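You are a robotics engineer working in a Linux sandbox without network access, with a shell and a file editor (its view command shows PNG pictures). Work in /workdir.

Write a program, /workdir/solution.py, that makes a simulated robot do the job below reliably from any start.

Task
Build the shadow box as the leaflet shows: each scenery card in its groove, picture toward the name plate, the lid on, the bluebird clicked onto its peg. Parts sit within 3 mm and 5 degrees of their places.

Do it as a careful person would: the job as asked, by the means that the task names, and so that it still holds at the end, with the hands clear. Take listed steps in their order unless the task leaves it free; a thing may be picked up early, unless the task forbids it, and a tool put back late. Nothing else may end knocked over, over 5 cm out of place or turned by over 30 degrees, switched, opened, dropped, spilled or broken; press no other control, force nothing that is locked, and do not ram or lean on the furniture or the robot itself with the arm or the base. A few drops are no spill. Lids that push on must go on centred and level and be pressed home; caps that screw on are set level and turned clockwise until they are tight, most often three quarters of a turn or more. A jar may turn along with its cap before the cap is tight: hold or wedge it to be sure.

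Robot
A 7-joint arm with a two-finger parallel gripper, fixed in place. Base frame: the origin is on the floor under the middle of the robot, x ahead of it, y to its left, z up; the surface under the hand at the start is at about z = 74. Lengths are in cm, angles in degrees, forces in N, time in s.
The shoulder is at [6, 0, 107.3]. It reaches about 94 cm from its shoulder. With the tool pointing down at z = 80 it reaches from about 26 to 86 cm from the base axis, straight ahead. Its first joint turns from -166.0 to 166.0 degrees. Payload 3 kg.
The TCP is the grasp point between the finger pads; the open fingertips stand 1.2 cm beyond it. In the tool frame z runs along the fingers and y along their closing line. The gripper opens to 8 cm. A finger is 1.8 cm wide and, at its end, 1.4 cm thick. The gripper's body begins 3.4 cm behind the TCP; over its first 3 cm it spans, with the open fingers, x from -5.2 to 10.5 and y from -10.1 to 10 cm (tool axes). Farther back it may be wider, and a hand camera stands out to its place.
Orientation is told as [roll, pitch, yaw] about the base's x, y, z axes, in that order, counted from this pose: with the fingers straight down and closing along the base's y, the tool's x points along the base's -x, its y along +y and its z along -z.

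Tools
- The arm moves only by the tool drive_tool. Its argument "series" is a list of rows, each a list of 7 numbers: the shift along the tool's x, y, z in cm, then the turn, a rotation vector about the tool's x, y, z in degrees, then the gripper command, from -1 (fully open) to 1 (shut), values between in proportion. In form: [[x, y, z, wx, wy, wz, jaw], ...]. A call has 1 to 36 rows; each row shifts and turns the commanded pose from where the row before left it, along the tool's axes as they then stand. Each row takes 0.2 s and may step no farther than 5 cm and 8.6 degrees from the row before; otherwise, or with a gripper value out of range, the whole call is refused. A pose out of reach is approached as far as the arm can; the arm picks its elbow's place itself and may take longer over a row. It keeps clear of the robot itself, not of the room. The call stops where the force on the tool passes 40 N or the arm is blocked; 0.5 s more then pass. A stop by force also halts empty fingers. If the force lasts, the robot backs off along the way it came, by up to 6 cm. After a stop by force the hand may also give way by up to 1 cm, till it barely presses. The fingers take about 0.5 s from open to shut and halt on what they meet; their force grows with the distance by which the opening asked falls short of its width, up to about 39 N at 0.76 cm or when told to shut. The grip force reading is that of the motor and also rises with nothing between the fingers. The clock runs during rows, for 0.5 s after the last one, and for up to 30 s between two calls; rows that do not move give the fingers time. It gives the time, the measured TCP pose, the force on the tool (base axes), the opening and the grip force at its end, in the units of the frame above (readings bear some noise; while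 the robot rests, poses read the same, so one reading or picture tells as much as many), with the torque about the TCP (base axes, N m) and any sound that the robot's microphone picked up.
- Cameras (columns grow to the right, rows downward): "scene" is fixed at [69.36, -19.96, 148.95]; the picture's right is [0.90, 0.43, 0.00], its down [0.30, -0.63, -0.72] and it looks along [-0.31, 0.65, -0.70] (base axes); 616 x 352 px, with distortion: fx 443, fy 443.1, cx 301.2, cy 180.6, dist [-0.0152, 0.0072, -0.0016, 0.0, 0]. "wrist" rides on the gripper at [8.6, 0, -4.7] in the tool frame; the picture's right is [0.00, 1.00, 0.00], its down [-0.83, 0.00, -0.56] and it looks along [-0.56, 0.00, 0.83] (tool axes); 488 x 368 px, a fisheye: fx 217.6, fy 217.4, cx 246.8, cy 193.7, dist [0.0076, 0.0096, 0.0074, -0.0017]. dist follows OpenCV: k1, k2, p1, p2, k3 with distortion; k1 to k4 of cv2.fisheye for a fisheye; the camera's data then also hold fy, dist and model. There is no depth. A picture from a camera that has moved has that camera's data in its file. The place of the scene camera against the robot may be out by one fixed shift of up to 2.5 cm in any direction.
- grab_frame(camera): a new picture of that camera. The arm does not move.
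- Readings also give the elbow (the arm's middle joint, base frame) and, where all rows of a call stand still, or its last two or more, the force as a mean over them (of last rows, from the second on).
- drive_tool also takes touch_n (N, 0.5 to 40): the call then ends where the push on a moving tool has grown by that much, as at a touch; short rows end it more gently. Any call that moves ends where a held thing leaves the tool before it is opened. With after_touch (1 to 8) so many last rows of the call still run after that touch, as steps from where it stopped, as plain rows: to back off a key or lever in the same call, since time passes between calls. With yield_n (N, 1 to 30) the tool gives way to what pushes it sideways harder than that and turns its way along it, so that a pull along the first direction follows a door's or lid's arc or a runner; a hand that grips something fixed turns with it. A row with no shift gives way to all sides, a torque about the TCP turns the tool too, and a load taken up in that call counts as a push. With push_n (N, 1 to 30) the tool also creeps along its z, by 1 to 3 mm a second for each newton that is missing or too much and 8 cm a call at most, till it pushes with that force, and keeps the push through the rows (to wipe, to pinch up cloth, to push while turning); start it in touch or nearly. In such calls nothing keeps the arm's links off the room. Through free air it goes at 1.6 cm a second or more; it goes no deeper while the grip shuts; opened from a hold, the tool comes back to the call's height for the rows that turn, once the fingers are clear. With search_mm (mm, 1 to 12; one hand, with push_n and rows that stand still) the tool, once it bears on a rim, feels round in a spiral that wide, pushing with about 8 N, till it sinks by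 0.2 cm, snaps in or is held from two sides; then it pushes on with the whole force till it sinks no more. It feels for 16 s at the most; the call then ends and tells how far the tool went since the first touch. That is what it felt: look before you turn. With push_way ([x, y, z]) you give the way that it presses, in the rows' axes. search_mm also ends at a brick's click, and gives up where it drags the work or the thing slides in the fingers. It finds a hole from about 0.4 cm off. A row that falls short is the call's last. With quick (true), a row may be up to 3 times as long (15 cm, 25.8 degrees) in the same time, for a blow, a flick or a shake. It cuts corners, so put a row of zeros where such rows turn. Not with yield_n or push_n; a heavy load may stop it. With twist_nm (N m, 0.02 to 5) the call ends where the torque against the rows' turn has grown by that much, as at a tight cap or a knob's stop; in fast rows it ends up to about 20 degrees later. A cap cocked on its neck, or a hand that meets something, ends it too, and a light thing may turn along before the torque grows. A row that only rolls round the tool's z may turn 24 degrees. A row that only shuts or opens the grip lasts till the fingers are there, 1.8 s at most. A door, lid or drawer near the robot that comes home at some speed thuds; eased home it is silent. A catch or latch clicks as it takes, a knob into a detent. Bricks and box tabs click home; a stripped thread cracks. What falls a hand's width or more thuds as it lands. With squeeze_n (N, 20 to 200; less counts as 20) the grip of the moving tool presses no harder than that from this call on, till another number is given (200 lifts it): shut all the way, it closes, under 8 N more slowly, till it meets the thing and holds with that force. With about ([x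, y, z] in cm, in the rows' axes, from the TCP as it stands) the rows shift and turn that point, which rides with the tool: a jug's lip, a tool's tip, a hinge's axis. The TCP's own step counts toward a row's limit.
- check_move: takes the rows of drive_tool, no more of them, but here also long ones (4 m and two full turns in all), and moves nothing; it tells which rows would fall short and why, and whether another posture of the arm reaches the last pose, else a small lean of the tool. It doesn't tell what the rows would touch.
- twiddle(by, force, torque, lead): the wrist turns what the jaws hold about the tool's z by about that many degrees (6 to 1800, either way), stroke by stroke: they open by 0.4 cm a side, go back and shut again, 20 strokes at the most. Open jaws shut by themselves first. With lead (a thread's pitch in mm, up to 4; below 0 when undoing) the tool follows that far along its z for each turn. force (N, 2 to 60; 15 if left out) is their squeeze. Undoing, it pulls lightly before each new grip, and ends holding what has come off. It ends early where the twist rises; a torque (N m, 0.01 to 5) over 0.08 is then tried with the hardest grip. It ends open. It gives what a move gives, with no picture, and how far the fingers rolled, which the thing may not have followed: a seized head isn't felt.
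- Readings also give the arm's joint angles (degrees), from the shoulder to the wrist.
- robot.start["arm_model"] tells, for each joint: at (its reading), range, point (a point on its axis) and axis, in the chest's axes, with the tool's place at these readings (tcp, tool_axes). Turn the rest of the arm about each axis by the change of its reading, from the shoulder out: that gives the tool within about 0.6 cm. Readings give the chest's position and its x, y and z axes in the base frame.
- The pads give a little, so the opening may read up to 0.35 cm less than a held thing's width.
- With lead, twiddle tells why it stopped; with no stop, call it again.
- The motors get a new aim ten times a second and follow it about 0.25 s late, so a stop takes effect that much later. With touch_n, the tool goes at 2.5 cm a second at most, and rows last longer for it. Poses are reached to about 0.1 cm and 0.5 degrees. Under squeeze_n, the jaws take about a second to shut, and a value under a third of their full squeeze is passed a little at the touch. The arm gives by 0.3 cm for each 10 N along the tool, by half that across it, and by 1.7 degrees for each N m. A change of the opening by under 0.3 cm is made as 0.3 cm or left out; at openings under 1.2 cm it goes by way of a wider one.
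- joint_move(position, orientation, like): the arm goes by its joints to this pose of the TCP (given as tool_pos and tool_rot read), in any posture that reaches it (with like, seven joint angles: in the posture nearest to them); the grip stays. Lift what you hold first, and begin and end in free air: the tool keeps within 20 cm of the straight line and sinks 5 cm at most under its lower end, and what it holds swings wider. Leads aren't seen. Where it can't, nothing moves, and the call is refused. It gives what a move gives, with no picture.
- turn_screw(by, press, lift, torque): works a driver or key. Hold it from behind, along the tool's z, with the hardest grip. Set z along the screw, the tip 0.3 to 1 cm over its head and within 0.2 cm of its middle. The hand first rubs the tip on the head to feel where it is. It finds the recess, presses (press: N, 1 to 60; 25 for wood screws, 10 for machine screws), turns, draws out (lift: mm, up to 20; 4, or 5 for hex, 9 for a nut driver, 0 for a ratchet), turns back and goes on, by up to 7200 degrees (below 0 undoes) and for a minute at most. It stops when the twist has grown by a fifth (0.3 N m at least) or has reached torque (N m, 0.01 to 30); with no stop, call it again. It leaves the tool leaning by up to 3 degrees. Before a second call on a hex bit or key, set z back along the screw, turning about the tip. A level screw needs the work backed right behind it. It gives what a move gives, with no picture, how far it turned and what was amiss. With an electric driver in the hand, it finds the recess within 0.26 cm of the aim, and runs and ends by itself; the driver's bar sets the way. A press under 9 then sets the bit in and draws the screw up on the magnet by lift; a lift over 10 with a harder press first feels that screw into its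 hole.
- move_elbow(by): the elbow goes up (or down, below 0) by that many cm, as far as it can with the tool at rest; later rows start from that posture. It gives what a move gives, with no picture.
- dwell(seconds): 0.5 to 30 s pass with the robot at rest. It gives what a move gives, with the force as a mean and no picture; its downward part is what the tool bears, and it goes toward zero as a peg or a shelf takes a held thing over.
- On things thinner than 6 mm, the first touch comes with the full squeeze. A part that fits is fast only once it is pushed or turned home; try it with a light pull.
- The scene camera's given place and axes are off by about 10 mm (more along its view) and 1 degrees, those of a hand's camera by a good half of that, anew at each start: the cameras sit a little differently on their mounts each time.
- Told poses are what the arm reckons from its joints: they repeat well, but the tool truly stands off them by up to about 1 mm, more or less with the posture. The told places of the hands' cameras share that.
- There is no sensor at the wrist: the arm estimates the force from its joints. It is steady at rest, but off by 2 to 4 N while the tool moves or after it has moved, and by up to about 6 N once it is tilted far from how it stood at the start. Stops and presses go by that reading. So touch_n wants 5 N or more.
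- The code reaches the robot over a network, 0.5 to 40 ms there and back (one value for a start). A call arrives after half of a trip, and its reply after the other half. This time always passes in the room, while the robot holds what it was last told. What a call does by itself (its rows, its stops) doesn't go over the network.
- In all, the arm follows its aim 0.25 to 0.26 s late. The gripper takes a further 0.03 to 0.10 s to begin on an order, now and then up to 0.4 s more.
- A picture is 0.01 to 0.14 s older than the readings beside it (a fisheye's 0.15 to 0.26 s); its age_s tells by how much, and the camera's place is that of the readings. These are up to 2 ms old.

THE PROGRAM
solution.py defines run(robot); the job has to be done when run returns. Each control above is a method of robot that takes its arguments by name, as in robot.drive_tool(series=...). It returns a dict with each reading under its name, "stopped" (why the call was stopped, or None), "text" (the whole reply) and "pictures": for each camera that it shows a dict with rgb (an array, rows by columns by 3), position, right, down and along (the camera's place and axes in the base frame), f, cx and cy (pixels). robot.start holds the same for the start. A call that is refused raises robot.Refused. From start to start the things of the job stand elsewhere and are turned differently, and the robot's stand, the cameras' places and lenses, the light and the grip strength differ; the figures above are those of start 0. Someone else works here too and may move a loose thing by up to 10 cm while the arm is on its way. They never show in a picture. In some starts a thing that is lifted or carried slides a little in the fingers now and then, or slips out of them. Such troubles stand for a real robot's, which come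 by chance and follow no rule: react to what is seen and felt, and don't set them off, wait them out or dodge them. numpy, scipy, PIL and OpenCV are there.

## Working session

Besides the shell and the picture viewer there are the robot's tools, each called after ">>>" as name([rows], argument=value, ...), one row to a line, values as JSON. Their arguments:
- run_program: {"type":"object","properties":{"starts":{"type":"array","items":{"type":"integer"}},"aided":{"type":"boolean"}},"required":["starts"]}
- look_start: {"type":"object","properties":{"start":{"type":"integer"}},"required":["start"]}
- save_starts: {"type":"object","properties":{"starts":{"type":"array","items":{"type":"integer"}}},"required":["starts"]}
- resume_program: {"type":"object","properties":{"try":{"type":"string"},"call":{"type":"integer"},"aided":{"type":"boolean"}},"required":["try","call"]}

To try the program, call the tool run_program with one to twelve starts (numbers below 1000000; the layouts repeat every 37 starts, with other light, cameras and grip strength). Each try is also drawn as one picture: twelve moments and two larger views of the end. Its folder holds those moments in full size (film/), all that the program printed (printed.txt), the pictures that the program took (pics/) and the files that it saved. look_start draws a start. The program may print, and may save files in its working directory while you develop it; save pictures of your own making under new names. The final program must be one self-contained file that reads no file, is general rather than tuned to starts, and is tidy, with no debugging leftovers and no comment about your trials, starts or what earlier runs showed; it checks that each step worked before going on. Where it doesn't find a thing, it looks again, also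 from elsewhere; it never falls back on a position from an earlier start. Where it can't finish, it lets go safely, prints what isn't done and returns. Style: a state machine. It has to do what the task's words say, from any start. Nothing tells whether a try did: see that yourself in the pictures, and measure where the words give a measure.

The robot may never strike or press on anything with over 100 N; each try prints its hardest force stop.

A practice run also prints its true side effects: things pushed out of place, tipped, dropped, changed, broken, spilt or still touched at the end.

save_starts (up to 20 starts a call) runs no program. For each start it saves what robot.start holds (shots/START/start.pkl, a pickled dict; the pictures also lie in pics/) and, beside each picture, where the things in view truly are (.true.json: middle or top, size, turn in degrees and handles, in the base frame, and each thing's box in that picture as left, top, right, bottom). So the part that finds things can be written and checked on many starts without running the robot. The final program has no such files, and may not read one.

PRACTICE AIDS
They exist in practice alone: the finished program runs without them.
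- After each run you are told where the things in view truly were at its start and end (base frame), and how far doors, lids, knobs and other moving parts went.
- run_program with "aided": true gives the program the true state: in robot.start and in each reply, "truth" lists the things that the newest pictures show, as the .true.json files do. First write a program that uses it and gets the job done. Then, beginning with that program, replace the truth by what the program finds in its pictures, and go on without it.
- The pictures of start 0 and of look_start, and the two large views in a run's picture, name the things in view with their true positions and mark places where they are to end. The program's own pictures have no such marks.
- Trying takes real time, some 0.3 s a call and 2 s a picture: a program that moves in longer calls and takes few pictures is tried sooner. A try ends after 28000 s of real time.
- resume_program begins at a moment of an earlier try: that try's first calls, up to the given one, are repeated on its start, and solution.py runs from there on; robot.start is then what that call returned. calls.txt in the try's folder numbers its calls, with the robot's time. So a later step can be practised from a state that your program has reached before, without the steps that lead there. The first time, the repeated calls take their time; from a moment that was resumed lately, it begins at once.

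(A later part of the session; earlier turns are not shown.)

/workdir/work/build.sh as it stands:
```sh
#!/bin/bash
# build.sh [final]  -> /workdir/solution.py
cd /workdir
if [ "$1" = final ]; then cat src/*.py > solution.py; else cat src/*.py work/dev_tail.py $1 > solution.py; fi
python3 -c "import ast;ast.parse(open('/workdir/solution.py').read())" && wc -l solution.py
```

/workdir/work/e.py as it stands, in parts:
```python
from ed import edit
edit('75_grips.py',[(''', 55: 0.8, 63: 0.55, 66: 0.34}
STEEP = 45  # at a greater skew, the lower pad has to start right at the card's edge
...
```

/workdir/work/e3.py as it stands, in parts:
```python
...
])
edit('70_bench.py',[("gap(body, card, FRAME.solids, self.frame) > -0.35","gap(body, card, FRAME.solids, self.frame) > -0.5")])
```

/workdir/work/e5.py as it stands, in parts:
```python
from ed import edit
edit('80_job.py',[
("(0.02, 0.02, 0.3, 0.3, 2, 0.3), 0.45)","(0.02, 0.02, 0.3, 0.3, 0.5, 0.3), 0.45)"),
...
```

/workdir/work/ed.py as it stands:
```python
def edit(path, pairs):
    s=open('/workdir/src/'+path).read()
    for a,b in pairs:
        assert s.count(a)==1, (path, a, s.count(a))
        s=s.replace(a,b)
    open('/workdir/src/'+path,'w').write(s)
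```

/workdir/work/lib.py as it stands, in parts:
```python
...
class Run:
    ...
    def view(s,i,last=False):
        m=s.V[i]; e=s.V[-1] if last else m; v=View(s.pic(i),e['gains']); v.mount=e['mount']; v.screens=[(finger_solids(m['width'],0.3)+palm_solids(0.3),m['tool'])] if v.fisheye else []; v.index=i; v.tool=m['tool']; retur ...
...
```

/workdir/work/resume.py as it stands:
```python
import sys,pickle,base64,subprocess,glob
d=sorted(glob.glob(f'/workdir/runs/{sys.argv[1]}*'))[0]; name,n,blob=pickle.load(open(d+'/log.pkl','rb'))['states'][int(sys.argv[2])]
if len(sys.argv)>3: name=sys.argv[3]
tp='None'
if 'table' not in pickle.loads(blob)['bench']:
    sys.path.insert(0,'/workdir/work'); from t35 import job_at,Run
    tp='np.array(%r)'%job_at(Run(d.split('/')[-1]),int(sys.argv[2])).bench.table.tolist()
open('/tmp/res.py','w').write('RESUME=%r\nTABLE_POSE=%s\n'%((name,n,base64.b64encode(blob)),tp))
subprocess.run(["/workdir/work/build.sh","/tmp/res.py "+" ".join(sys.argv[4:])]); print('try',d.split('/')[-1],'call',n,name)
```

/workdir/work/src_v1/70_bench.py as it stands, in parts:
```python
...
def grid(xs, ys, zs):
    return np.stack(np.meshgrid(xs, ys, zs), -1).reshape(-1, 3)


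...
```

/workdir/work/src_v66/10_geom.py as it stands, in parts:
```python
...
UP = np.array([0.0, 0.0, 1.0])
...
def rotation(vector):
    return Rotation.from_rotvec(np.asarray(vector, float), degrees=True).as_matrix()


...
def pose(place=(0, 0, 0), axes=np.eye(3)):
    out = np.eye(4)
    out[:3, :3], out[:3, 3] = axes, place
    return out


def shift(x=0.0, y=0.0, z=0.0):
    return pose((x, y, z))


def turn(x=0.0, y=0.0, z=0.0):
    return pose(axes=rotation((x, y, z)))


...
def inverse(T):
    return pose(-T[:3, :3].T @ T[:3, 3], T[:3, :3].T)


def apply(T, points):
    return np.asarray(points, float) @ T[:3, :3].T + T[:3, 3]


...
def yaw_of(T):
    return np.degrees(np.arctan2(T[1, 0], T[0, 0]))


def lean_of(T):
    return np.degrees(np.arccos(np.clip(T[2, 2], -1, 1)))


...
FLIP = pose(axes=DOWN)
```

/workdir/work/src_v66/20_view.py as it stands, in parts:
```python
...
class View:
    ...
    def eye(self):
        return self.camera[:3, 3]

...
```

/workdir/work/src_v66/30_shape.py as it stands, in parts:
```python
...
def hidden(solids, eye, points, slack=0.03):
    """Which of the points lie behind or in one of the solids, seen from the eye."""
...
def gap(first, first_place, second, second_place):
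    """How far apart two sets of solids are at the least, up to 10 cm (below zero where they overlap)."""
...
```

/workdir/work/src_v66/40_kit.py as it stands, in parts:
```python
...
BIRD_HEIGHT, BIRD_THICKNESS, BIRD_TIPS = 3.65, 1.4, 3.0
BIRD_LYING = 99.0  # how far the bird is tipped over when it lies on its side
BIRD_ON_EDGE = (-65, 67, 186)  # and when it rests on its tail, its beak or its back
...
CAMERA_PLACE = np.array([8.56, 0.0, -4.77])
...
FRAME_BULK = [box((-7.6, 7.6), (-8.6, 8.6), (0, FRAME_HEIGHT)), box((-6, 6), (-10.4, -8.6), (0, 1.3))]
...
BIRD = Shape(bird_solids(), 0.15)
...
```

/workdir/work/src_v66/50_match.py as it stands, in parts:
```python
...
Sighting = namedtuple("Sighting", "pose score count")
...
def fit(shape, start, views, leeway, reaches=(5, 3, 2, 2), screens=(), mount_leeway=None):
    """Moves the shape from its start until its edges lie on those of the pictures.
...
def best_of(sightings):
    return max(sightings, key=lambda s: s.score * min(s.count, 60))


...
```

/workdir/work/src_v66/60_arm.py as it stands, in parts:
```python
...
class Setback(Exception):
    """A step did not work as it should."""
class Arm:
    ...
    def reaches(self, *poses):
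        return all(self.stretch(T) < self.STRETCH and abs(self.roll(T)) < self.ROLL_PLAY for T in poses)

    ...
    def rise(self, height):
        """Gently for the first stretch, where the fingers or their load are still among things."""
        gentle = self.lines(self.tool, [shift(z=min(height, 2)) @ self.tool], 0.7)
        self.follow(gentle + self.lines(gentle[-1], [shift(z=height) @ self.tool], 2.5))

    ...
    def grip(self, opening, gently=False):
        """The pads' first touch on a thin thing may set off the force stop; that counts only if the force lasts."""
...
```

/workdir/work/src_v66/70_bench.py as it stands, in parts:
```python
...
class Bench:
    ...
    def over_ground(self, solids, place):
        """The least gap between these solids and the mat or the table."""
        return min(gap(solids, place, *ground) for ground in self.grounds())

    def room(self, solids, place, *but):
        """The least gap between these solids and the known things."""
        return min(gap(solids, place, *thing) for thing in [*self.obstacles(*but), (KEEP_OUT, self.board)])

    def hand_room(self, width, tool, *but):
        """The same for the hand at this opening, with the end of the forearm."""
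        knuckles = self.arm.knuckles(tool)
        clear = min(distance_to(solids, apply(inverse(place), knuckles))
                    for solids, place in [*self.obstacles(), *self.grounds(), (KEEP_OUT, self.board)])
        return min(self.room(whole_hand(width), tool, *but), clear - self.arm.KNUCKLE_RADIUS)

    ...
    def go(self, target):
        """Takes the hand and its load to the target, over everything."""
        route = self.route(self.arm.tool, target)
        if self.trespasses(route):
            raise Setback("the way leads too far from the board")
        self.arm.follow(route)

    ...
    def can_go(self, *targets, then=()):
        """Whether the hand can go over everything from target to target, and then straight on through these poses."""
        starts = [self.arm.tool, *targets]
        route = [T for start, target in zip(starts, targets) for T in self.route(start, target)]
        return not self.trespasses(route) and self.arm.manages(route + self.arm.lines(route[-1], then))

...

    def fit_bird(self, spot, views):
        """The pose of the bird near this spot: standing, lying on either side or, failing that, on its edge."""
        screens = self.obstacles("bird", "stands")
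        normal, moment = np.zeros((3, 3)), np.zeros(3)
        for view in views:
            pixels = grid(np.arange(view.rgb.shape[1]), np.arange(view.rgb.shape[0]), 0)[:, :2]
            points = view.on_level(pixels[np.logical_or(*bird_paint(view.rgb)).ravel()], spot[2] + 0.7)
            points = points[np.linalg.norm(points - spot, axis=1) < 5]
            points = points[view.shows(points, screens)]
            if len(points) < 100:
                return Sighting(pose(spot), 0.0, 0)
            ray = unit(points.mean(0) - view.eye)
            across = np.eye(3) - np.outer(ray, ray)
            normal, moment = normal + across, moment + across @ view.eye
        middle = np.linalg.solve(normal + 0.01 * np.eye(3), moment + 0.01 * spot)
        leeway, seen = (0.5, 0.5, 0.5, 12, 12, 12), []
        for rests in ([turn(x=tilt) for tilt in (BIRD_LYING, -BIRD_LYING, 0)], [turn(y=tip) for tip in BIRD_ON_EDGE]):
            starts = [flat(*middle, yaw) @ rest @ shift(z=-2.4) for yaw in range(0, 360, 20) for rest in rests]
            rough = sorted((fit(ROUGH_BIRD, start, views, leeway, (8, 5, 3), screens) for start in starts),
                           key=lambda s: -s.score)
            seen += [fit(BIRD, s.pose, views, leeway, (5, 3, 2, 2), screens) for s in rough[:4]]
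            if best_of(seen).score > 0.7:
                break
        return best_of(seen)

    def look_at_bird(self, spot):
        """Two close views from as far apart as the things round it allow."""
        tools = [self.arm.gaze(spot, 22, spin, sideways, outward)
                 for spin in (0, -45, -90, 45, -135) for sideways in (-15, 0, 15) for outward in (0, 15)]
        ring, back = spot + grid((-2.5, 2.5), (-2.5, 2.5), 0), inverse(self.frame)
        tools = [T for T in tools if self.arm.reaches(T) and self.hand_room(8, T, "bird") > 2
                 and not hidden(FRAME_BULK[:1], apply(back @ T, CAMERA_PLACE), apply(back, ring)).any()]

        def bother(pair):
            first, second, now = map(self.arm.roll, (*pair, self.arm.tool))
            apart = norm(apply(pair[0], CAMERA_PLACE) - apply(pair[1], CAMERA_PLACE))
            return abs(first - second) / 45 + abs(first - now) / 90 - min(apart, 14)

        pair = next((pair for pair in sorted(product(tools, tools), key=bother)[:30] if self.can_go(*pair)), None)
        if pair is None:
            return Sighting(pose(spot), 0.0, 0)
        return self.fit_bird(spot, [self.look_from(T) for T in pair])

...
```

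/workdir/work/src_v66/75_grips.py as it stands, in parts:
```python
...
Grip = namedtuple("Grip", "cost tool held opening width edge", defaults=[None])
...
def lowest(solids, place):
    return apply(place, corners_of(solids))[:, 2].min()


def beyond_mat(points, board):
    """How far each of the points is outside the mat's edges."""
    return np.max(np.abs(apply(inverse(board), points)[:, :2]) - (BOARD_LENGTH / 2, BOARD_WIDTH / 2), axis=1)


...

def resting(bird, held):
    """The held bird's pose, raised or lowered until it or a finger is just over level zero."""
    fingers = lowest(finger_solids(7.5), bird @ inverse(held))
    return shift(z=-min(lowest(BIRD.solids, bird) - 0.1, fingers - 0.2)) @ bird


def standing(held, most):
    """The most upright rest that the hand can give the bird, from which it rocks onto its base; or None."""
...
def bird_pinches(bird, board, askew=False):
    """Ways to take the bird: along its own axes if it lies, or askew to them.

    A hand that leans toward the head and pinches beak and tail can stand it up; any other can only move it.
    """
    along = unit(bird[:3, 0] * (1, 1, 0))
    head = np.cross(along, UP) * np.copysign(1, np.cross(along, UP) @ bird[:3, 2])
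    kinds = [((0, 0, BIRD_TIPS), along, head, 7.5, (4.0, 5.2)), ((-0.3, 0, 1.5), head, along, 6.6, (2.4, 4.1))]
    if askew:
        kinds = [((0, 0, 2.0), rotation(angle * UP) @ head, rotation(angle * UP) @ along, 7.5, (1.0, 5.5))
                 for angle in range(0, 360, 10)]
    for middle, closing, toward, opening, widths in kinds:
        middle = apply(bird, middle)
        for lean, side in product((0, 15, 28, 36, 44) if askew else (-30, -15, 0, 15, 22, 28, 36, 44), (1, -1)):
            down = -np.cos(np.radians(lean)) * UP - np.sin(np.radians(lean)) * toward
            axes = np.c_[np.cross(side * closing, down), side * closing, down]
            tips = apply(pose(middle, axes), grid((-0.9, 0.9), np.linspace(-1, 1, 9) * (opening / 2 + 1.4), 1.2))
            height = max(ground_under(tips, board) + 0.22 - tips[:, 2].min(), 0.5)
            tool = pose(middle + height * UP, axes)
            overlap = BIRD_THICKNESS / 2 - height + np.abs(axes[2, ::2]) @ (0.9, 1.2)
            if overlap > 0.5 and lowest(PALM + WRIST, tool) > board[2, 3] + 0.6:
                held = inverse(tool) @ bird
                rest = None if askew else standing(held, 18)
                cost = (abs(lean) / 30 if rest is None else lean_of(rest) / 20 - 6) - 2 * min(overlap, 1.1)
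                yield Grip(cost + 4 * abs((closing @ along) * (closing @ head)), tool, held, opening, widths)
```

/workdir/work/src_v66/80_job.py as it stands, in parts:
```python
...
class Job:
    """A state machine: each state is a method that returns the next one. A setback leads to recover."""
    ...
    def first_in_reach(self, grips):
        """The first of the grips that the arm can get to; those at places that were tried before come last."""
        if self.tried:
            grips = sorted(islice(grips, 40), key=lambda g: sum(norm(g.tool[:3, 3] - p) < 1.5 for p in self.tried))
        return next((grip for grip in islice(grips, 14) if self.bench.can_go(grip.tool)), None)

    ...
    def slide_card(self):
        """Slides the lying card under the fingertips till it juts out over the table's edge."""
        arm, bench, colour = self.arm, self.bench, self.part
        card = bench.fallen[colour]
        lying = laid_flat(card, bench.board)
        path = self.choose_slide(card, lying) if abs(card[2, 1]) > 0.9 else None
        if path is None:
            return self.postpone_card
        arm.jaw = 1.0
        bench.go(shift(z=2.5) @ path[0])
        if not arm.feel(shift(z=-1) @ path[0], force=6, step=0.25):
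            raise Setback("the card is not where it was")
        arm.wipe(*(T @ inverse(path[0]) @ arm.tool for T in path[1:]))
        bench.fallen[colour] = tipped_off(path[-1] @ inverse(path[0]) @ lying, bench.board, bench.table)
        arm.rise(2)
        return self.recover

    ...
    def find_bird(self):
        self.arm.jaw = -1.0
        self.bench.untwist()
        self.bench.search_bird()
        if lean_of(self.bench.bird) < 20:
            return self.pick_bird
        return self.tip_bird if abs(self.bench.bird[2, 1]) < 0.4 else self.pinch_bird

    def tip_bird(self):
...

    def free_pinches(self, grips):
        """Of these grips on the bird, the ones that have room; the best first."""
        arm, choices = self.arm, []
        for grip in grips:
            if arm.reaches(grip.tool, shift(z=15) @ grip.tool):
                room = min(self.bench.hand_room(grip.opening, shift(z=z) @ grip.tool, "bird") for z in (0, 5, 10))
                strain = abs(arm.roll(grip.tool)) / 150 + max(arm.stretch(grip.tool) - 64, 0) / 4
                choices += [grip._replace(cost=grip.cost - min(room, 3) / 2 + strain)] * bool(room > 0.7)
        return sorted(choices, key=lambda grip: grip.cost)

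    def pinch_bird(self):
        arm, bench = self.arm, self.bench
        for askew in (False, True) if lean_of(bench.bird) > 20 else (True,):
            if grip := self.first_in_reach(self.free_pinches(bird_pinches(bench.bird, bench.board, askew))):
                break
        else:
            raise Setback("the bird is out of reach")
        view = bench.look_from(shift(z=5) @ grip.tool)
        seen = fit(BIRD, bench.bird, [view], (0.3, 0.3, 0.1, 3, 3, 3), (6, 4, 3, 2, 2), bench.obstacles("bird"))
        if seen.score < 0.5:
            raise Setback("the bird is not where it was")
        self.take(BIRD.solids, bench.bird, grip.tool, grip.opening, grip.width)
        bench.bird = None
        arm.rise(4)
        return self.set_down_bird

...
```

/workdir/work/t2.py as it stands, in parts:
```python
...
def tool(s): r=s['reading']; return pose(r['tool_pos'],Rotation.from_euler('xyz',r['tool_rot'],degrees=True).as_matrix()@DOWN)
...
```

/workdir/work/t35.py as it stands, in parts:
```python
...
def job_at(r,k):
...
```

View /workdir/work/v.png

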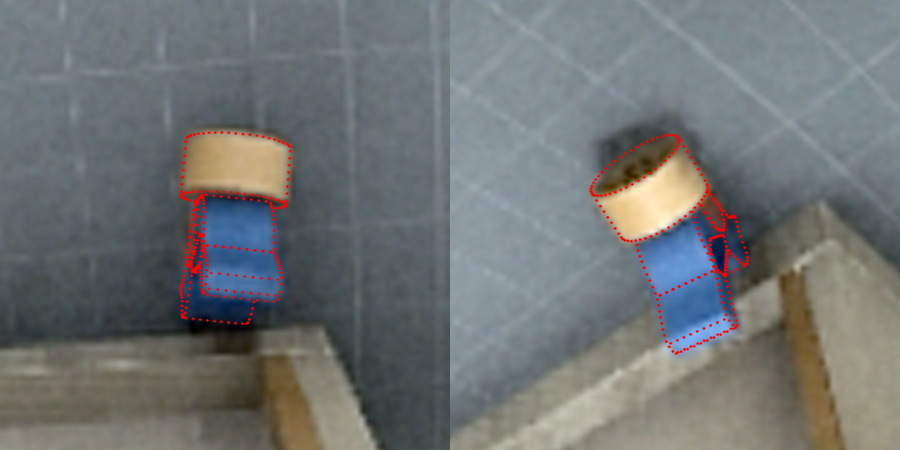

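```bash
cd /workdir && python3 - <<'E'
import sys; sys.path.insert(0,'work')
from ed import edit
edit('70_bench.py',[('''        ring, back = spot + grid((-2.5, 2.5), (-2.5, 2.5), 0), inverse(self.frame)
        tools = [T for T in tools if self.arm.reaches(T) and self.hand_room(8, T, "bird") > 2
                 and not hidden(FRAME_BULK[:1], apply(back @ T, CAMERA_PLACE), apply(back, ring)).any()]
''','''        tools = [T for T in tools if self.arm.reaches(T) and self.hand_room(8, T, "bird") > 2]
        around, back = spot + grid((-2.5, 0, 2.5), (-2.5, 0, 2.5), 0), inverse(self.frame)
        unseen = [hidden(FRAME_BULK[:1], apply(back @ T, CAMERA_PLACE), apply(back, around)).sum() for T in tools]
        tools = [T for T, count in zip(tools, unseen) if count <= min(1.5 * min(unseen), 6)]
'''),
('''            seen += [fit(BIRD, s.pose, views, leeway, (5, 3, 2, 2), screens) for s in rough[:4]]
            if best_of(seen).score > 0.7:
''','''            fits = (fit(BIRD, s.pose, views, leeway, (5, 3, 2, 2), screens) for s in rough[:4])
            seen += [s for s in fits if self.bears_bird(s.pose)]
            if best_of(seen).score > 0.7:
'''),
('''        leeway, seen = (0.5, 0.5, 0.5, 12, 12, 12), []
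''','''        leeway, seen = (0.5, 0.5, 0.5, 12, 12, 12), [Sighting(pose(spot), 0.0, 0)]
'''),
('''    def fit_bird(self, spot, views):
''','''    def bears_bird(self, place):
        """Whether the bird would neither float there nor be sunk in the mat or the table."""
        above = self.over_ground(BIRD.solids, place)
        return above > -0.6 and min(above, self.room(BIRD.solids, place, "bird")) < 0.8

    def fit_bird(self, spot, views):
''')])
E
grep -n "^def gap" -A16 src/30_shape.py; grep -n "^def distance_to" -A8 src/30_shape.py; cd work; cat > t96.py <<'E'
from t35 import *
r=Run('067_start3035'); job=job_at(r,51); b=job.bench
for pair in ((97,98),(106,107),(108,109),(115,116),(124,125),(155,156)):
    s=b.fit_bird(b.leads[0],[r.view(i) for i in pair]); print(pair,round(s.score,2),s.pose[:3,3],round(yaw_of(s.pose)),round(lean_of(s.pose)))
b.look_from=lambda T:(print('  eye',apply(inverse(b.frame)@T,CAMERA_PLACE)),None)[1]; b.fit_bird=lambda *a:None
for spot in b.leads: print(spot); b.look_at_bird(spot)
E
python3 t96.py
```

```text
66:def gap(first, first_place, second, second_place):
67-    """How far apart two sets of solids are at the least, up to 10 cm (below zero where they overlap)."""
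68-    least, between = 10.0, inverse(second_place) @ first_place
69-    for a in first:
70-        corners, normals = apply(between, a.corners), a.normals @ between[:3, :3].T
71-        for b in second:
72-            if np.max((corners @ b.normals.T).min(0) - b.offsets) < least:
73-                axes = np.vstack([normals, -b.normals, np.cross(normals[:, None], b.normals).reshape(-1, 3)])
74-                lengths = np.linalg.norm(axes, axis=1)
75-                axes = (axes[lengths > 0.01] / lengths[lengths > 0.01, None]).T
76-                least = min(least, np.max((b.corners @ axes).min(0) - (corners @ axes).max(0)))
77-    return least
78-
79-
80-def distance_to(solids, points):
81-    """About how far the nearest of the points is from the solids."""
82-    return min(np.linalg.norm(np.maximum(points @ s.normals.T - s.offsets, 0), axis=1).min() for s in solids)
80:def distance_to(solids, points):
81-    """About how far the nearest of the points is from the solids."""
82-    return min(np.linalg.norm(np.maximum(points @ s.normals.T - s.offsets, 0), axis=1).min() for s in solids)
83-
84-
85-def paint(solids, eye, rays, up):
86-    """The colour that each ray should meet (NaN where it misses), lit from above."""
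87-    depth, colours = np.full(len(rays), np.inf), np.full((len(rays), 3), np.nan)
88-    for solid in solids:
(97, 98) 0.72 [49.55 40.29 75.98] 124 67
(106, 107) 0.73 [49.58 40.29 76.02] 134 67
(108, 109) 0.82 [49.54 40.38 75.86] 120 67
(115, 116) 0.84 [49.54 40.34 75.93] 124 67
(124, 125) 0.81 [49.58 40.31 75.99] 130 67
(155, 156) 0.82 [49.53 40.39 75.85] 121 67
[48.4  43.05 75.91]
  eye [17.26 10.6  18.86]
  eye [ 4.55 17.98 21.51]
[44.37 53.75 91.37]
  eye [ 8.34 11.86 32.85]
  eye [-0.35  1.92 38.22]
[53.24 39.07 75.91]
  eye [15.14 25.98 17.39]
  eye [ 4.18 18.6  22.75]
[52.56 47.72 75.91]
  eye [11.02 10.28 18.86]
  eye [-1.72 17.59 21.51]
[45.21 47.55 87.67]
  eye [12.91 16.23 29.14]
  eye [ 3.55  6.92 34.51]
```

```bash
cd /workdir && python3 - <<'E'
import sys; sys.path.insert(0,'work')
from ed import edit
edit('70_bench.py',[('''        above = self.over_ground(BIRD.solids, place)
        return above > -0.6 and min(above, self.room(BIRD.solids, place, "bird")) < 0.8
''','''        floats = min(lowest(BIRD.solids, place) - self.board[2, 3], self.room(BIRD.solids, place, "bird")) > 0.8
        return not floats and self.over_ground(BIRD.solids, place) > -0.6
''')])
E
python3 work/resume.py 067_start3035 51
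```

```text
2563 solution.py
try 067_start3035 call 386 find_bird
```

>>> resume_program(try="067_start3035", call=386, aided=true)

```text
start 3035: the program ran to its end; ended at 866 s after 91 calls; force stops 0; side effects: none; picture: runs/068_start3035/film.png
truly, at the start (base frame, cm): shadow box frame middle [43.7, 54.3, 80.7], turned -135.0 degrees; blue scenery card middle [19.9, 80.0, 79.9], turned -44.0 degrees; purple scenery card middle [21.6, 58.8, 79.9], turned -44.0 degrees; teal scenery card middle [10.1, 69.9, 79.9], turned -44.0 degrees; green scenery card middle [31.4, 68.9, 79.9], turned -44.0 degrees; brown scenery card middle [16.7, 53.7, 79.9], turned -44.0 degrees; yellow scenery card middle [15.0, 75.0, 79.9], turned -44.0 degrees; red scenery card middle [26.4, 63.7, 79.9], turned -44.0 degrees; shadow box lid middle [53.8, 35.3, 77.1], turned -44.0 degrees; wooden bluebird middle [55.3, 11.6, 75.9], turned 137.0 degrees
truly, at the end (base frame, cm): shadow box frame middle [43.8, 54.3, 80.7], turned -135.0 degrees; blue scenery card middle [49.5, 48.7, 81.5], turned -135.0 degrees; purple scenery card middle [47.8, 50.4, 81.5], turned -135.0 degrees; teal scenery card middle [46.2, 52.0, 81.5], turned -136.0 degrees; green scenery card middle [44.5, 53.8, 81.5], turned -136.0 degrees; brown scenery card middle [42.8, 55.5, 81.5], turned -135.0 degrees; yellow scenery card middle [41.1, 57.1, 81.5], turned -135.0 degrees; red scenery card middle [39.4, 58.9, 81.5], turned -136.0 degrees; shadow box lid middle [44.4, 53.7, 88.0], turned -135.0 degrees; wooden bluebird middle [48.6, 41.7, 76.6], turned 123.0 degrees; shadow box project board middle [37.4, 48.4, 75.2], turned -44.0 degrees; shadow box leaflet middle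 [63.1, 67.9, 87.3], turned -35.0 degrees
Not done: bird
SETBACKS [('tip_bird', 'bird', 'the bird is out of reach'), ('tip_bird', 'bird', 'the bird is out of reach'), ('tip_bird', 'bird', 'the bird is out of reach'), ('tip_bird', 'bird', 'the bird is out of reach'), ('tip_bird', 'bird', 'the bird is out of reach'), ('tip_bird', 'bird', 'the bird is out of reach'), ('tip_bird', 'bird', 'the bird is out of reach')] heard []
cpu 26 s, calls 477, views 32
```

```bash
cd /workdir && python3 - <<'E'
import sys; sys.path.insert(0,'work')
from ed import edit
edit('80_job.py',[('''        if path is None:
            raise Setback("the bird is out of reach")
        arm.jaw = 1.0
''','''        if path is None:
            return self.pinch_bird
        arm.jaw = 1.0
'''),
('''        for askew in (False, True) if lean_of(bench.bird) > 20 else (True,):
''','''        for askew in (False, True) if on_its_side(bench.bird) else (True,):
'''),
('''        return self.tip_bird if abs(self.bench.bird[2, 1]) < 0.4 else self.pinch_bird
''','''        return self.pinch_bird if on_its_side(self.bench.bird) else self.tip_bird
''')])
edit('75_grips.py',[('''def resting(bird, held):
''','''def on_its_side(bird):
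    return abs(bird[2, 1]) > 0.4


def resting(bird, held):
''')])
E
cd work; cat > t97.py <<'E'
from t35 import *
r=Run('068_start3035'); S=[s[0] for s in r.L['states']]; k=S.index('tip_bird')
name,n,blob=r.L['states'][k]; r.L['states'][k]=(name,n-386,blob)
job=job_at(r,k); b=job.bench
G=job.free_pinches(bird_pinches(b.bird,b.board,True)); print(len(G))
for g in G[:6]: print(round(g.cost,1),round(lean_of(g.tool@FLIP)),g.held[1,:3].round(2),(inverse(b.frame)@g.tool)[:3,3],standing(g.held,22) is not None)
E
python3 t97.py; cd ..; python3 work/resume.py 067_start3035 51
```

```text
1
-0.9 36 [ 0.    1.   -0.04] [ 5.42 11.41  2.17] False
2567 solution.py
try 067_start3035 call 386 find_bird
```

>>> resume_program(try="067_start3035", call=386, aided=true)

```text
start 3035: the program ran to its end; ended at 887 s after 92 calls; force stops 0; side effects: none; picture: runs/069_start3035/film.png
truly, at the start (base frame, cm): shadow box frame middle [43.7, 54.3, 80.7], turned -135.0 degrees; blue scenery card middle [19.9, 80.0, 79.9], turned -44.0 degrees; purple scenery card middle [21.6, 58.8, 79.9], turned -44.0 degrees; teal scenery card middle [10.1, 69.9, 79.9], turned -44.0 degrees; green scenery card middle [31.4, 68.9, 79.9], turned -44.0 degrees; brown scenery card middle [16.7, 53.7, 79.9], turned -44.0 degrees; yellow scenery card middle [15.0, 75.0, 79.9], turned -44.0 degrees; red scenery card middle [26.4, 63.7, 79.9], turned -44.0 degrees; shadow box lid middle [53.8, 35.3, 77.1], turned -44.0 degrees; wooden bluebird middle [55.3, 11.6, 75.9], turned 137.0 degrees
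truly, at the end (base frame, cm): shadow box frame middle [43.8, 54.3, 80.7], turned -135.0 degrees; blue scenery card middle [49.5, 48.7, 81.5], turned -135.0 degrees; purple scenery card middle [47.8, 50.4, 81.5], turned -135.0 degrees; teal scenery card middle [46.2, 52.0, 81.5], turned -136.0 degrees; green scenery card middle [44.5, 53.8, 81.5], turned -136.0 degrees; brown scenery card middle [42.8, 55.5, 81.5], turned -135.0 degrees; yellow scenery card middle [41.1, 57.1, 81.5], turned -135.0 degrees; red scenery card middle [39.4, 58.9, 81.5], turned -136.0 degrees; shadow box lid middle [44.4, 53.7, 88.0], turned -136.0 degrees; wooden bluebird middle [44.4, 53.7, 91.1], turned -136.0 degrees; shadow box project board middle [37.4, 48.4, 75.2], turned -44.0 degrees; shadow box leaflet middle [63.1, 67.9, 87.3], turned -35.0 degrees
The shadow box is built.
SETBACKS [('pinch_bird', 'bird', 'the bird is out of reach')] heard [('feel<peg_bird', 'snap')]
cpu 18 s, calls 478, views 22
```

```bash
cd /workdir/work; cat > t98.py <<'E'
from t35 import *
import collections
rng=np.random.default_rng(int(sys.argv[1])); res=collections.defaultdict(list)
for name in (['067_start3035','067_start3024','067_start3033'],['067_start3031','067_start3028','067_start3030'])[int(sys.argv[1])]:
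    r=Run(name); k=[s[0] for s in r.L['states']].index('find_bird'); job=job_at(r,k); b=job.bench; del r
    for n in range(14):
        want=rng.uniform(0,3)
        kind=rng.choice(['side','side','side','up','edge'])
        rest={'side':turn(x=rng.choice([-1,1])*BIRD_LYING),'up':np.eye(4),'edge':turn(y=rng.choice(BIRD_ON_EDGE))}[kind]
        R=turn(z=rng.uniform(0,360))@rest; R=shift(z=-lowest(BIRD.solids,R))@R
        way=rotation(rng.uniform(-70,70)*UP)@b.board[:3,0]
        for d in np.arange(7,22,0.1):
            T=pose(np.r_[(b.frame[:3,3]+d*way)[:2],b.board[2,3]])@R
            if gap(BIRD.solids,T,FRAME_BULK,b.frame)>want: break
        if beyond_mat(T[None,:3,3],b.board)[0]>-1: continue
        b.bird=T; t=time.time()
        plain=on_its_side(T) and bool(job.free_pinches(bird_pinches(T,b.board)))
        ok=plain or bool(job.free_pinches(bird_pinches(T,b.board,True)))
        res[int(want)].append((kind[0],int(ok)))
for k in sorted(res): print(k,np.mean([o for _,o in res[k]]).round(2),' '.join(f'{a}{o}' for a,o in res[k]))
E
(timeout 500 python3 t98.py 0 > o0.txt 2>&1 & timeout 500 python3 t98.py 1 > o1.txt 2>&1; wait); cat o0.txt o1.txt; grep -n "^PALM\|^WRIST" -A3 ../src/40_kit.py
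```

```text
0 0.29 u0 e1 s0 e0 u0 s0 s1
1 0.8 u1 s0 u0 s1 s1 s1 s1 u1 s1 s1
2 0.83 s1 s1 s1 s1 u1 s1 u1 u0 s0 s0 s1 s1 s1 u1 u1 u1 s1 e1
0 0.17 e0 s0 s1 u0 u0 s0 u0 s0 s0 u0 s0 s1
1 0.64 u1 s1 e0 u0 e1 s0 s0 s1 s1 e1 e1
2 0.94 u1 s0 u1 s1 s1 u1 s1 s1 u1 s1 s1 s1 s1 u1 e1 s1
162:PALM = palm_solids()
163:WRIST = [box((2.4, 10.5), (-2.8, 2.8), (-12, -5.8)), box((2.4, 12.2), (-2.8, 2.8), (-12, -7.5)),
164-         box((-5.5, 5.5), (-5.5, 5.5), (-28, -10.5))]
165-CAMERA_PLACE = np.array([8.56, 0.0, -4.77])
166-MOUNT_LEEWAY = (0.7,) * 6  # how far the camera may sit off its told place, in cm and degrees
```

```bash
cd /workdir && python3 - <<'E'
import sys; sys.path.insert(0,'work')
from ed import edit
edit('75_grips.py',[('''    kinds = [((0, 0, BIRD_TIPS), along, head, 7.5, (4.0, 5.2)), ((-0.3, 0, 1.5), head, along, 6.6, (2.4, 4.1))]
    if askew:
        kinds = [((0, 0, 2.0), rotation(angle * UP) @ head, rotation(angle * UP) @ along, 7.5, (1.0, 5.5))
                 for angle in range(0, 360, 10)]
    for middle, closing, toward, opening, widths in kinds:
        middle = apply(bird, middle)
''','''    kinds = [((0, 0, BIRD_TIPS), 0, along, head, 7.5, (4.0, 5.2)), ((-0.3, 0, 1.5), 0, head, along, 6.6, (2.4, 4.1))]
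    if askew:
        kinds = [((0, 0, 2.0), aside, rotation(angle * UP) @ head, rotation(angle * UP) @ along, 7.5, (1.0, 5.5))
                 for angle in range(0, 360, 10) for aside in (0, 0.7)]
    for middle, aside, closing, toward, opening, widths in kinds:
        middle = apply(bird, middle) + aside * toward
'''),
('''                yield Grip(cost + 4 * abs((closing @ along) * (closing @ head)), tool, held, opening, widths)
''','''                cost += 4 * abs((closing @ along) * (closing @ head)) + 2 * aside
                yield Grip(cost, tool, held, opening, widths)
''')])
edit('80_job.py',[('''    def free_pinches(self, grips):
''','''    def free_pinches(self, grips, spare=0.7):
'''),
('''* bool(room > 0.7)
''','''* bool(room > spare)
'''),
('''        for askew in (False, True) if on_its_side(bench.bird) else (True,):
            if grip := self.first_in_reach(self.free_pinches(bird_pinches(bench.bird, bench.board, askew))):
                break
''','''        for askew, spare in [(False, 0.7)] * bool(on_its_side(bench.bird)) + [(True, 0.7), (True, 0.25)]:
            if grip := self.first_in_reach(self.free_pinches(bird_pinches(bench.bird, bench.board, askew), spare)):
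                break
''')])
E
cd work; sed -i 's/ok=plain or bool(job.free_pinches(bird_pinches(T,b.board,True)))/ok=plain or bool(job.free_pinches(bird_pinches(T,b.board,True),0.25))/' t98.py; (timeout 500 python3 t98.py 0 > o0.txt 2>&1 & timeout 500 python3 t98.py 1 > o1.txt 2>&1; wait); cat o0.txt o1.txt; cat x_bird.py
```

```text
0 0.86 u1 e1 s1 e1 u0 s1 s1
1 0.9 u1 s1 u0 s1 s1 s1 s1 u1 s1 s1
2 0.83 s1 s1 s1 s1 u1 s1 u1 u0 s0 s0 s1 s1 s1 u1 u1 u1 s1 e1
0 0.75 e0 s1 s1 u1 u0 s0 u1 s1 s1 u1 s1 s1
1 0.82 u1 s1 e0 u1 e1 s1 s0 s1 s1 e1 e1
2 0.94 u1 s0 u1 s1 s1 u1 s1 s1 u1 s1 s1 s1 s1 u1 e1 s1
_follow1 = Arm.follow
PEG = []
def _follow2(self, poses):
    f = sys._getframe(1); names = []
    while f: names.append(f.f_code.co_name); f = f.f_back
    if 'peg_bird' in names and 'go' in names and len(poses) > 4 and PEG: DROPS['bird'] = [PEG.pop(0)]
    return _follow1(self, poses)
Arm.follow = _follow2
_run1 = run
def run(robot):
    rng = np.random.default_rng(int(abs(sum(robot.start['tool_pos']) * 1000)))
    for c in rng.choice(CARDS[1:], 1, replace=False): DROPS[str(c)] = [float(rng.uniform(0.25, 0.9))]
    PEG.extend(float(rng.uniform(0.25, 0.85)) for _ in range(2))
    print(DROPS, PEG); _run1(robot)
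```

```bash
cd /workdir && cat > work/x_wall.py <<'E'
_peg0 = Job.peg_bird
DONE = []
def _peg(self):
    if DONE: return _peg0(self)
    DONE.append(1); arm, bench = self.arm, self.bench
    rng = np.random.default_rng(int(abs(sum(arm.tool[:3, 3]) * 1000)))
    for _ in range(300):
        k, sign = rng.integers(2), rng.choice([-1, 1])
        normal, along = sign * bench.frame[:3, k], bench.frame[:3, 1 - k] * rng.choice([-1, 1])
        if normal @ bench.board[:3, 0] < 0.2: continue
        point = bench.frame[:3, 3] + normal * ((7.6, 8.6)[k] + rng.uniform(2.4, 3.2)) + along * rng.uniform(-5, 5) + rng.uniform(3.5, 6) * UP
        down = -np.cos(0.6) * UP - np.sin(0.6) * normal
        tool = pose(point, np.c_[np.cross(along, down), along, down])
        if arm.reaches(tool) and bench.hand_room(4, tool) > 0.3 and bench.room(bench.load, tool @ bench.held) > 0.1 and bench.can_go(tool): break
    else: return _peg0(self)
    bench.go(tool); arm.grip(5); bench.load = []; arm.rise(8)
    raise Setback('dropped on purpose')
Job.peg_bird = _peg
E
work/build.sh /workdir/work/x_wall.py
```

```text
2584 solution.py
```

>>> run_program(starts=[3036,3037,3038,3039,3040,3041,3042,3043], aided=true)

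```text
start 3036: the program ran to its end; ended at 554 s after 303 calls; force stops 0; side effects: none; picture: runs/070_start3036/film.png
truly, at the start (base frame, cm): shadow box frame middle [44.0, 49.5, 80.7], turned 55.0 degrees; blue scenery card middle [23.9, 78.0, 79.9], turned -48.0 degrees; purple scenery card middle [24.3, 56.8, 79.9], turned -48.0 degrees; teal scenery card middle [13.5, 68.7, 79.9], turned -48.0 degrees; green scenery card middle [34.7, 66.2, 79.9], turned -48.0 degrees; brown scenery card middle [18.9, 52.0, 79.9], turned -48.0 degrees; yellow scenery card middle [18.8, 73.4, 79.9], turned -48.0 degrees; red scenery card middle [29.3, 61.3, 79.9], turned -48.0 degrees; shadow box lid middle [54.8, 31.1, 77.1], turned -48.0 degrees; wooden bluebird middle [66.1, 18.1, 75.9], turned -114.0 degrees
truly, at the end (base frame, cm): shadow box frame middle [43.6, 49.3, 80.7], turned 56.0 degrees; blue scenery card middle [36.9, 53.9, 81.5], turned 56.0 degrees; purple scenery card middle [38.9, 52.5, 81.5], turned 56.0 degrees; teal scenery card middle [40.9, 51.2, 81.5], turned 56.0 degrees; green scenery card middle [42.9, 49.9, 81.5], turned 56.0 degrees; brown scenery card middle [44.9, 48.5, 81.5], turned 56.0 degrees; yellow scenery card middle [46.9, 47.1, 81.5], turned 56.0 degrees; red scenery card middle [48.9, 45.8, 81.5], turned 56.0 degrees; shadow box lid middle [42.9, 49.9, 88.0], turned -124.0 degrees; wooden bluebird middle [42.9, 49.9, 91.1], turned 56.0 degrees; shadow box project board middle [39.2, 45.4, 75.2], turned -48.0 degrees; shadow box leaflet middle [64.5, 67.5, 87.3], turned -39.0 degrees
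The shadow box is built.
SETBACKS [] heard [('seek<peg_bird', 'snap')]
cpu 31 s, calls 303, views 73

start 3037: the program ran to its end; ended at 871 s after 452 calls; force stops 2, the hardest at 40 N; side effects: none; picture: runs/070_start3037/film.png
truly, at the start (base frame, cm): shadow box frame middle [46.4, 38.5, 80.7], turned -40.0 degrees; blue scenery card middle [28.4, 78.0, 79.9], turned -45.0 degrees; purple scenery card middle [29.8, 56.8, 79.9], turned -45.0 degrees; teal scenery card middle [18.5, 68.1, 79.9], turned -45.0 degrees; green scenery card middle [39.7, 66.6, 79.9], turned -45.0 degrees; brown scenery card middle [24.7, 51.7, 79.9], turned -45.0 degrees; yellow scenery card middle [23.5, 73.0, 79.9], turned -45.0 degrees; red scenery card middle [34.6, 61.6, 79.9], turned -45.0 degrees; shadow box lid middle [55.9, 19.6, 77.1], turned -134.0 degrees; wooden bluebird middle [72.7, 16.2, 75.9], turned 170.0 degrees; shadow box project board middle [45.3, 46.1, 75.2], turned -45.0 degrees
truly, at the end (base frame, cm): shadow box frame middle [46.4, 38.7, 80.7], turned -40.0 degrees; blue scenery card middle [51.6, 44.9, 81.5], turned -40.0 degrees; purple scenery card middle [50.0, 43.1, 81.5], turned -40.0 degrees; teal scenery card middle [48.5, 41.2, 81.5], turned -40.0 degrees; green scenery card middle [47.0, 39.4, 81.5], turned -40.0 degrees; brown scenery card middle [45.4, 37.6, 81.5], turned -40.0 degrees; yellow scenery card middle [43.9, 35.8, 81.5], turned -40.0 degrees; red scenery card middle [42.3, 33.9, 81.5], turned -40.0 degrees; shadow box lid middle [46.9, 39.5, 88.0], turned 140.0 degrees; wooden bluebird middle [46.9, 39.5, 91.1], turned -40.0 degrees; shadow box project board middle [45.4, 46.2, 75.2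], turned -45.0 degrees; shadow box leaflet middle [69.0, 62.7, 87.3], turned -42.0 degrees
The shadow box is built.
SETBACKS [('slot_card', 'green', 'stopped in row 8: the held thing left the tool; the commanded pose is '), ('find_card', 'green', 'the card is not in sight'), ('set_down_bird', 'bird', 'stopped in row 22: the held thing left the tool; the commanded pose is'), ('pick_bird', 'bird', 'the fingers did not get hold'), ('pick_bird', 'bird', 'the fingers did not get hold'), ('peg_bird', 'bird', 'the socket does not find the peg')] heard [('slot_card', 'thud'), ('set_down_bird', 'thud'), ('feel<peg_bird', 'snap')]
cpu 125 s, calls 452, views 114

start 3038: the program ran to its end; ended at 594 s after 332 calls; force stops 0; side effects: none; picture: runs/070_start3038/film.png
truly, at the start (base frame, cm): shadow box frame middle [34.4, 48.4, 80.7], turned -44.0 degrees; blue scenery card middle [16.4, 79.4, 79.9], turned -44.0 degrees; purple scenery card middle [18.2, 58.3, 79.9], turned -44.0 degrees; teal scenery card middle [6.7, 69.3, 79.9], turned -44.0 degrees; green scenery card middle [27.9, 68.4, 79.9], turned -44.0 degrees; brown scenery card middle [13.3, 53.1, 79.9], turned -44.0 degrees; yellow scenery card middle [11.5, 74.4, 79.9], turned -44.0 degrees; red scenery card middle [22.9, 63.2, 79.9], turned -44.0 degrees; shadow box lid middle [47.5, 32.6, 77.1], turned 58.0 degrees; wooden bluebird middle [64.0, 17.6, 75.6], turned -4.0 degrees
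truly, at the end (base frame, cm): shadow box frame middle [34.5, 48.4, 80.7], turned -44.0 degrees; blue scenery card middle [40.0, 54.3, 81.5], turned -44.0 degrees; purple scenery card middle [38.4, 52.6, 81.5], turned -44.0 degrees; teal scenery card middle [36.8, 50.9, 81.5], turned -44.0 degrees; green scenery card middle [35.1, 49.1, 81.5], turned -44.0 degrees; brown scenery card middle [33.4, 47.4, 81.5], turned -44.0 degrees; yellow scenery card middle [31.7, 45.6, 81.5], turned -44.0 degrees; red scenery card middle [30.1, 43.9, 81.5], turned -44.0 degrees; shadow box lid middle [35.1, 49.1, 88.0], turned -44.0 degrees; wooden bluebird middle [35.1, 49.1, 91.1], turned -44.0 degrees; shadow box project board middle [34.0, 48.0, 75.2], turned -44.0 degrees; shadow box leaflet middle [54.8, 71.3, 87.3], turned -55.0 degrees
The shadow box is built.
SETBACKS [] heard [('seek<peg_bird', 'snap')]
cpu 41 s, calls 332, views 79

start 3039: the program ran to its end; ended at 510 s after 270 calls; force stops 1, the hardest at 84 N; side effects: none; picture: runs/070_start3039/film.png
truly, at the start (base frame, cm): shadow box frame middle [42.5, 38.0, 80.7], turned 138.0 degrees; blue scenery card middle [31.4, 77.2, 79.9], turned -47.0 degrees; purple scenery card middle [31.9, 55.9, 79.9], turned -47.0 degrees; teal scenery card middle [21.1, 67.7, 79.9], turned -47.0 degrees; green scenery card middle [42.2, 65.4, 79.9], turned -47.0 degrees; brown scenery card middle [26.7, 51.1, 79.9], turned -47.0 degrees; yellow scenery card middle [26.3, 72.4, 79.9], turned -47.0 degrees; red scenery card middle [36.9, 60.5, 79.9], turned -47.0 degrees; shadow box lid middle [65.4, 31.3, 77.1], turned -45.0 degrees; wooden bluebird middle [70.7, 12.5, 75.9], turned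 102.0 degrees
truly, at the end (base frame, cm): shadow box frame middle [42.5, 38.0, 80.7], turned 138.0 degrees; blue scenery card middle [37.1, 31.9, 81.5], turned 138.0 degrees; purple scenery card middle [38.7, 33.7, 81.5], turned 138.0 degrees; teal scenery card middle [40.3, 35.4, 81.5], turned 137.0 degrees; green scenery card middle [41.9, 37.2, 81.5], turned 138.0 degrees; brown scenery card middle [43.6, 39.0, 81.5], turned 138.0 degrees; yellow scenery card middle [45.2, 40.8, 81.5], turned 138.0 degrees; red scenery card middle [46.8, 42.6, 81.5], turned 138.0 degrees; shadow box lid middle [41.8, 37.3, 88.0], turned -42.0 degrees; wooden bluebird middle [41.8, 37.3, 91.1], turned 137.0 degrees; shadow box project board middle [47.0, 44.7, 75.2], turned -47.0 degrees
The shadow box is built.
SETBACKS [] heard [('seek<peg_bird', 'snap')]
cpu 26 s, calls 270, views 66

start 3040: the program ran to its end; ended at 502 s after 294 calls; force stops 0; side effects: none; picture: runs/070_start3040/film.png
truly, at the start (base frame, cm): shadow box frame middle [59.3, -3.7, 80.7], turned -77.0 degrees; blue scenery card middle [75.3, 31.7, 79.9], turned -92.0 degrees; purple scenery card middle [60.9, 16.0, 79.9], turned -92.0 degrees; teal scenery card middle [61.3, 32.0, 79.9], turned -92.0 degrees; green scenery card middle [74.9, 15.7, 79.9], turned -92.0 degrees; brown scenery card middle [53.7, 16.2, 79.9], turned -91.0 degrees; yellow scenery card middle [68.3, 31.8, 79.9], turned -92.0 degrees; red scenery card middle [67.6, 15.8, 79.9], turned -92.0 degrees; shadow box lid middle [60.1, -24.5, 77.1], turned 93.0 degrees; wooden bluebird middle [53.6, -37.9, 75.9], turned 16.0 degrees
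truly, at the end (base frame, cm): shadow box frame middle [59.2, -3.6, 80.7], turned -77.0 degrees; blue scenery card middle [67.0, -1.9, 81.5], turned -77.0 degrees; purple scenery card middle [64.7, -2.4, 81.5], turned -77.0 degrees; teal scenery card middle [62.4, -3.0, 81.5], turned -77.0 degrees; green scenery card middle [60.0, -3.4, 81.5], turned -77.0 degrees; brown scenery card middle [57.7, -4.0, 81.5], turned -77.0 degrees; yellow scenery card middle [55.4, -4.5, 81.5], turned -77.0 degrees; red scenery card middle [53.0, -5.1, 81.5], turned -77.0 degrees; shadow box lid middle [60.1, -3.3, 88.0], turned 103.0 degrees; wooden bluebird middle [60.1, -3.3, 91.1], turned -77.0 degrees; shadow box project board middle [63.9, -2.6, 75.2], turned -92.0 degrees; shadow box leaflet middle [95.1, -9.4, 87.3], turned -92.0 degrees
The shadow box is built.
SETBACKS [] heard [('press<press_bird', 'snap')]
cpu 33 s, calls 294, views 73

start 3041: the program ran to its end; ended at 569 s after 323 calls; force stops 0; side effects: none; picture: runs/070_start3041/film.png
truly, at the start (base frame, cm): shadow box frame middle [43.3, 42.0, 80.7], turned -45.0 degrees; blue scenery card middle [25.8, 73.4, 79.9], turned -45.0 degrees; purple scenery card middle [27.3, 52.1, 79.9], turned -45.0 degrees; teal scenery card middle [15.9, 63.4, 79.9], turned -45.0 degrees; green scenery card middle [37.1, 62.1, 79.9], turned -45.0 degrees; brown scenery card middle [22.2, 47.1, 79.9], turned -45.0 degrees; yellow scenery card middle [20.9, 68.4, 79.9], turned -45.0 degrees; red scenery card middle [32.1, 57.0, 79.9], turned -45.0 degrees; shadow box lid middle [56.0, 26.9, 77.1], turned -44.0 degrees; wooden bluebird middle [59.6, 10.5, 75.9], turned -138.0 degrees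; shadow box project board middle [42.9, 41.6, 75.2], turned -45.0 degrees
truly, at the end (base frame, cm): shadow box frame middle [43.3, 42.0, 80.7], turned -45.0 degrees; blue scenery card middle [49.1, 47.7, 81.5], turned -45.0 degrees; purple scenery card middle [47.3, 46.1, 81.5], turned -45.0 degrees; teal scenery card middle [45.6, 44.4, 81.5], turned -45.0 degrees; green scenery card middle [43.9, 42.7, 81.5], turned -45.0 degrees; brown scenery card middle [42.3, 41.0, 81.5], turned -45.0 degrees; yellow scenery card middle [40.5, 39.3, 81.5], turned -45.0 degrees; red scenery card middle [38.9, 37.7, 81.5], turned -45.0 degrees; shadow box lid middle [44.0, 42.8, 88.0], turned -45.0 degrees; wooden bluebird middle [44.0, 42.8, 91.1], turned -45.0 degrees; shadow box project board middle [42.9, 41.6, 75.2], turned -45.0 degrees; shadow box leaflet middle [70.5, 54.8, 87.3], turned -48.0 degrees
The shadow box is built.
SETBACKS [] heard [('press<press_bird', 'snap')]
cpu 40 s, calls 323, views 79

start 3042: the program ran to its end; ended at 458 s after 265 calls; force stops 1, the hardest at 40 N; side effects: none; picture: runs/070_start3042/film.png
truly, at the start (base frame, cm): shadow box frame middle [34.2, 50.7, 80.7], turned -47.0 degrees; blue scenery card middle [18.2, 82.8, 79.9], turned -47.0 degrees; purple scenery card middle [18.7, 61.5, 79.9], turned -47.0 degrees; teal scenery card middle [7.9, 73.3, 79.9], turned -47.0 degrees; green scenery card middle [29.0, 71.0, 79.9], turned -47.0 degrees; brown scenery card middle [13.4, 56.7, 79.9], turned -47.0 degrees; yellow scenery card middle [13.0, 78.1, 79.9], turned -47.0 degrees; red scenery card middle [23.7, 66.1, 79.9], turned -47.0 degrees; shadow box lid middle [46.1, 34.1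, 77.1], turned -58.0 degrees; wooden bluebird middle [59.5, 21.0, 75.9], turned 143.0 degrees; shadow box project board middle [33.8, 50.3, 75.2], turned -47.0 degrees
truly, at the end (base frame, cm): shadow box frame middle [34.3, 50.7, 80.7], turned -48.0 degrees; blue scenery card middle [40.1, 56.2, 81.5], turned -48.0 degrees; purple scenery card middle [38.4, 54.7, 81.5], turned -48.0 degrees; teal scenery card middle [36.6, 53.0, 81.5], turned -47.0 degrees; green scenery card middle [34.8, 51.4, 81.5], turned -47.0 degrees; brown scenery card middle [33.1, 49.8, 81.5], turned -47.0 degrees; yellow scenery card middle [31.3, 48.1, 81.5], turned -48.0 degrees; red scenery card middle [29.6, 46.5, 81.5], turned -48.0 degrees; shadow box lid middle [34.9, 51.4, 88.0], turned -47.0 degrees; wooden bluebird middle [34.9, 51.4, 91.1], turned -47.0 degrees; shadow box project board middle [33.8, 50.3, 75.2], turned -47.0 degrees; shadow box leaflet middle [57.9, 71.7, 87.3], turned -36.0 degrees
The shadow box is built.
SETBACKS [] heard [('press<press_bird', 'snap')]
cpu 26 s, calls 265, views 66

start 3043: the program ran to its end; ended at 651 s after 360 calls; force stops 0; side effects: none; picture: runs/070_start3043/film.png
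truly, at the start (base frame, cm): shadow box frame middle [28.1, 52.7, 80.7], turned -45.0 degrees; blue scenery card middle [10.9, 84.2, 79.9], turned -45.0 degrees; purple scenery card middle [12.2, 63.0, 79.9], turned -45.0 degrees; teal scenery card middle [0.9, 74.3, 79.9], turned -45.0 degrees; green scenery card middle [22.1, 72.8, 79.9], turned -45.0 degrees; brown scenery card middle [7.1, 57.9, 79.9], turned -45.0 degrees; yellow scenery card middle [5.9, 79.3, 79.9], turned -45.0 degrees; red scenery card middle [17.0, 67.8, 79.9], turned -45.0 degrees; shadow box lid middle [43.9, 38.8, 77.1], turned -45.0 degrees; wooden bluebird middle [28.2, 28.9, 75.6], turned -73.0 degrees
truly, at the end (base frame, cm): shadow box frame middle [28.1, 52.8, 80.7], turned -44.0 degrees; blue scenery card middle [33.7, 58.5, 81.5], turned -44.0 degrees; purple scenery card middle [32.0, 56.8, 81.5], turned -44.0 degrees; teal scenery card middle [30.3, 55.2, 81.5], turned -44.0 degrees; green scenery card middle [28.6, 53.5, 81.5], turned -44.0 degrees; brown scenery card middle [27.0, 51.7, 81.5], turned -44.0 degrees; yellow scenery card middle [25.3, 50.0, 81.5], turned -44.0 degrees; red scenery card middle [23.7, 48.2, 81.5], turned -44.0 degrees; shadow box lid middle [28.2, 54.2, 88.4], turned -43.0 degrees; wooden bluebird middle [28.0, 54.3, 91.5], turned -43.0 degrees; shadow box project board middle [27.7, 52.3, 75.2], turned -45.0 degrees; shadow box leaflet middle [54.9, 67.7, 87.3], turned -50.0 degrees
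The shadow box is built.
SETBACKS [] heard [('feel<peg_bird', 'snap')]
cpu 48 s, calls 360, views 83
```

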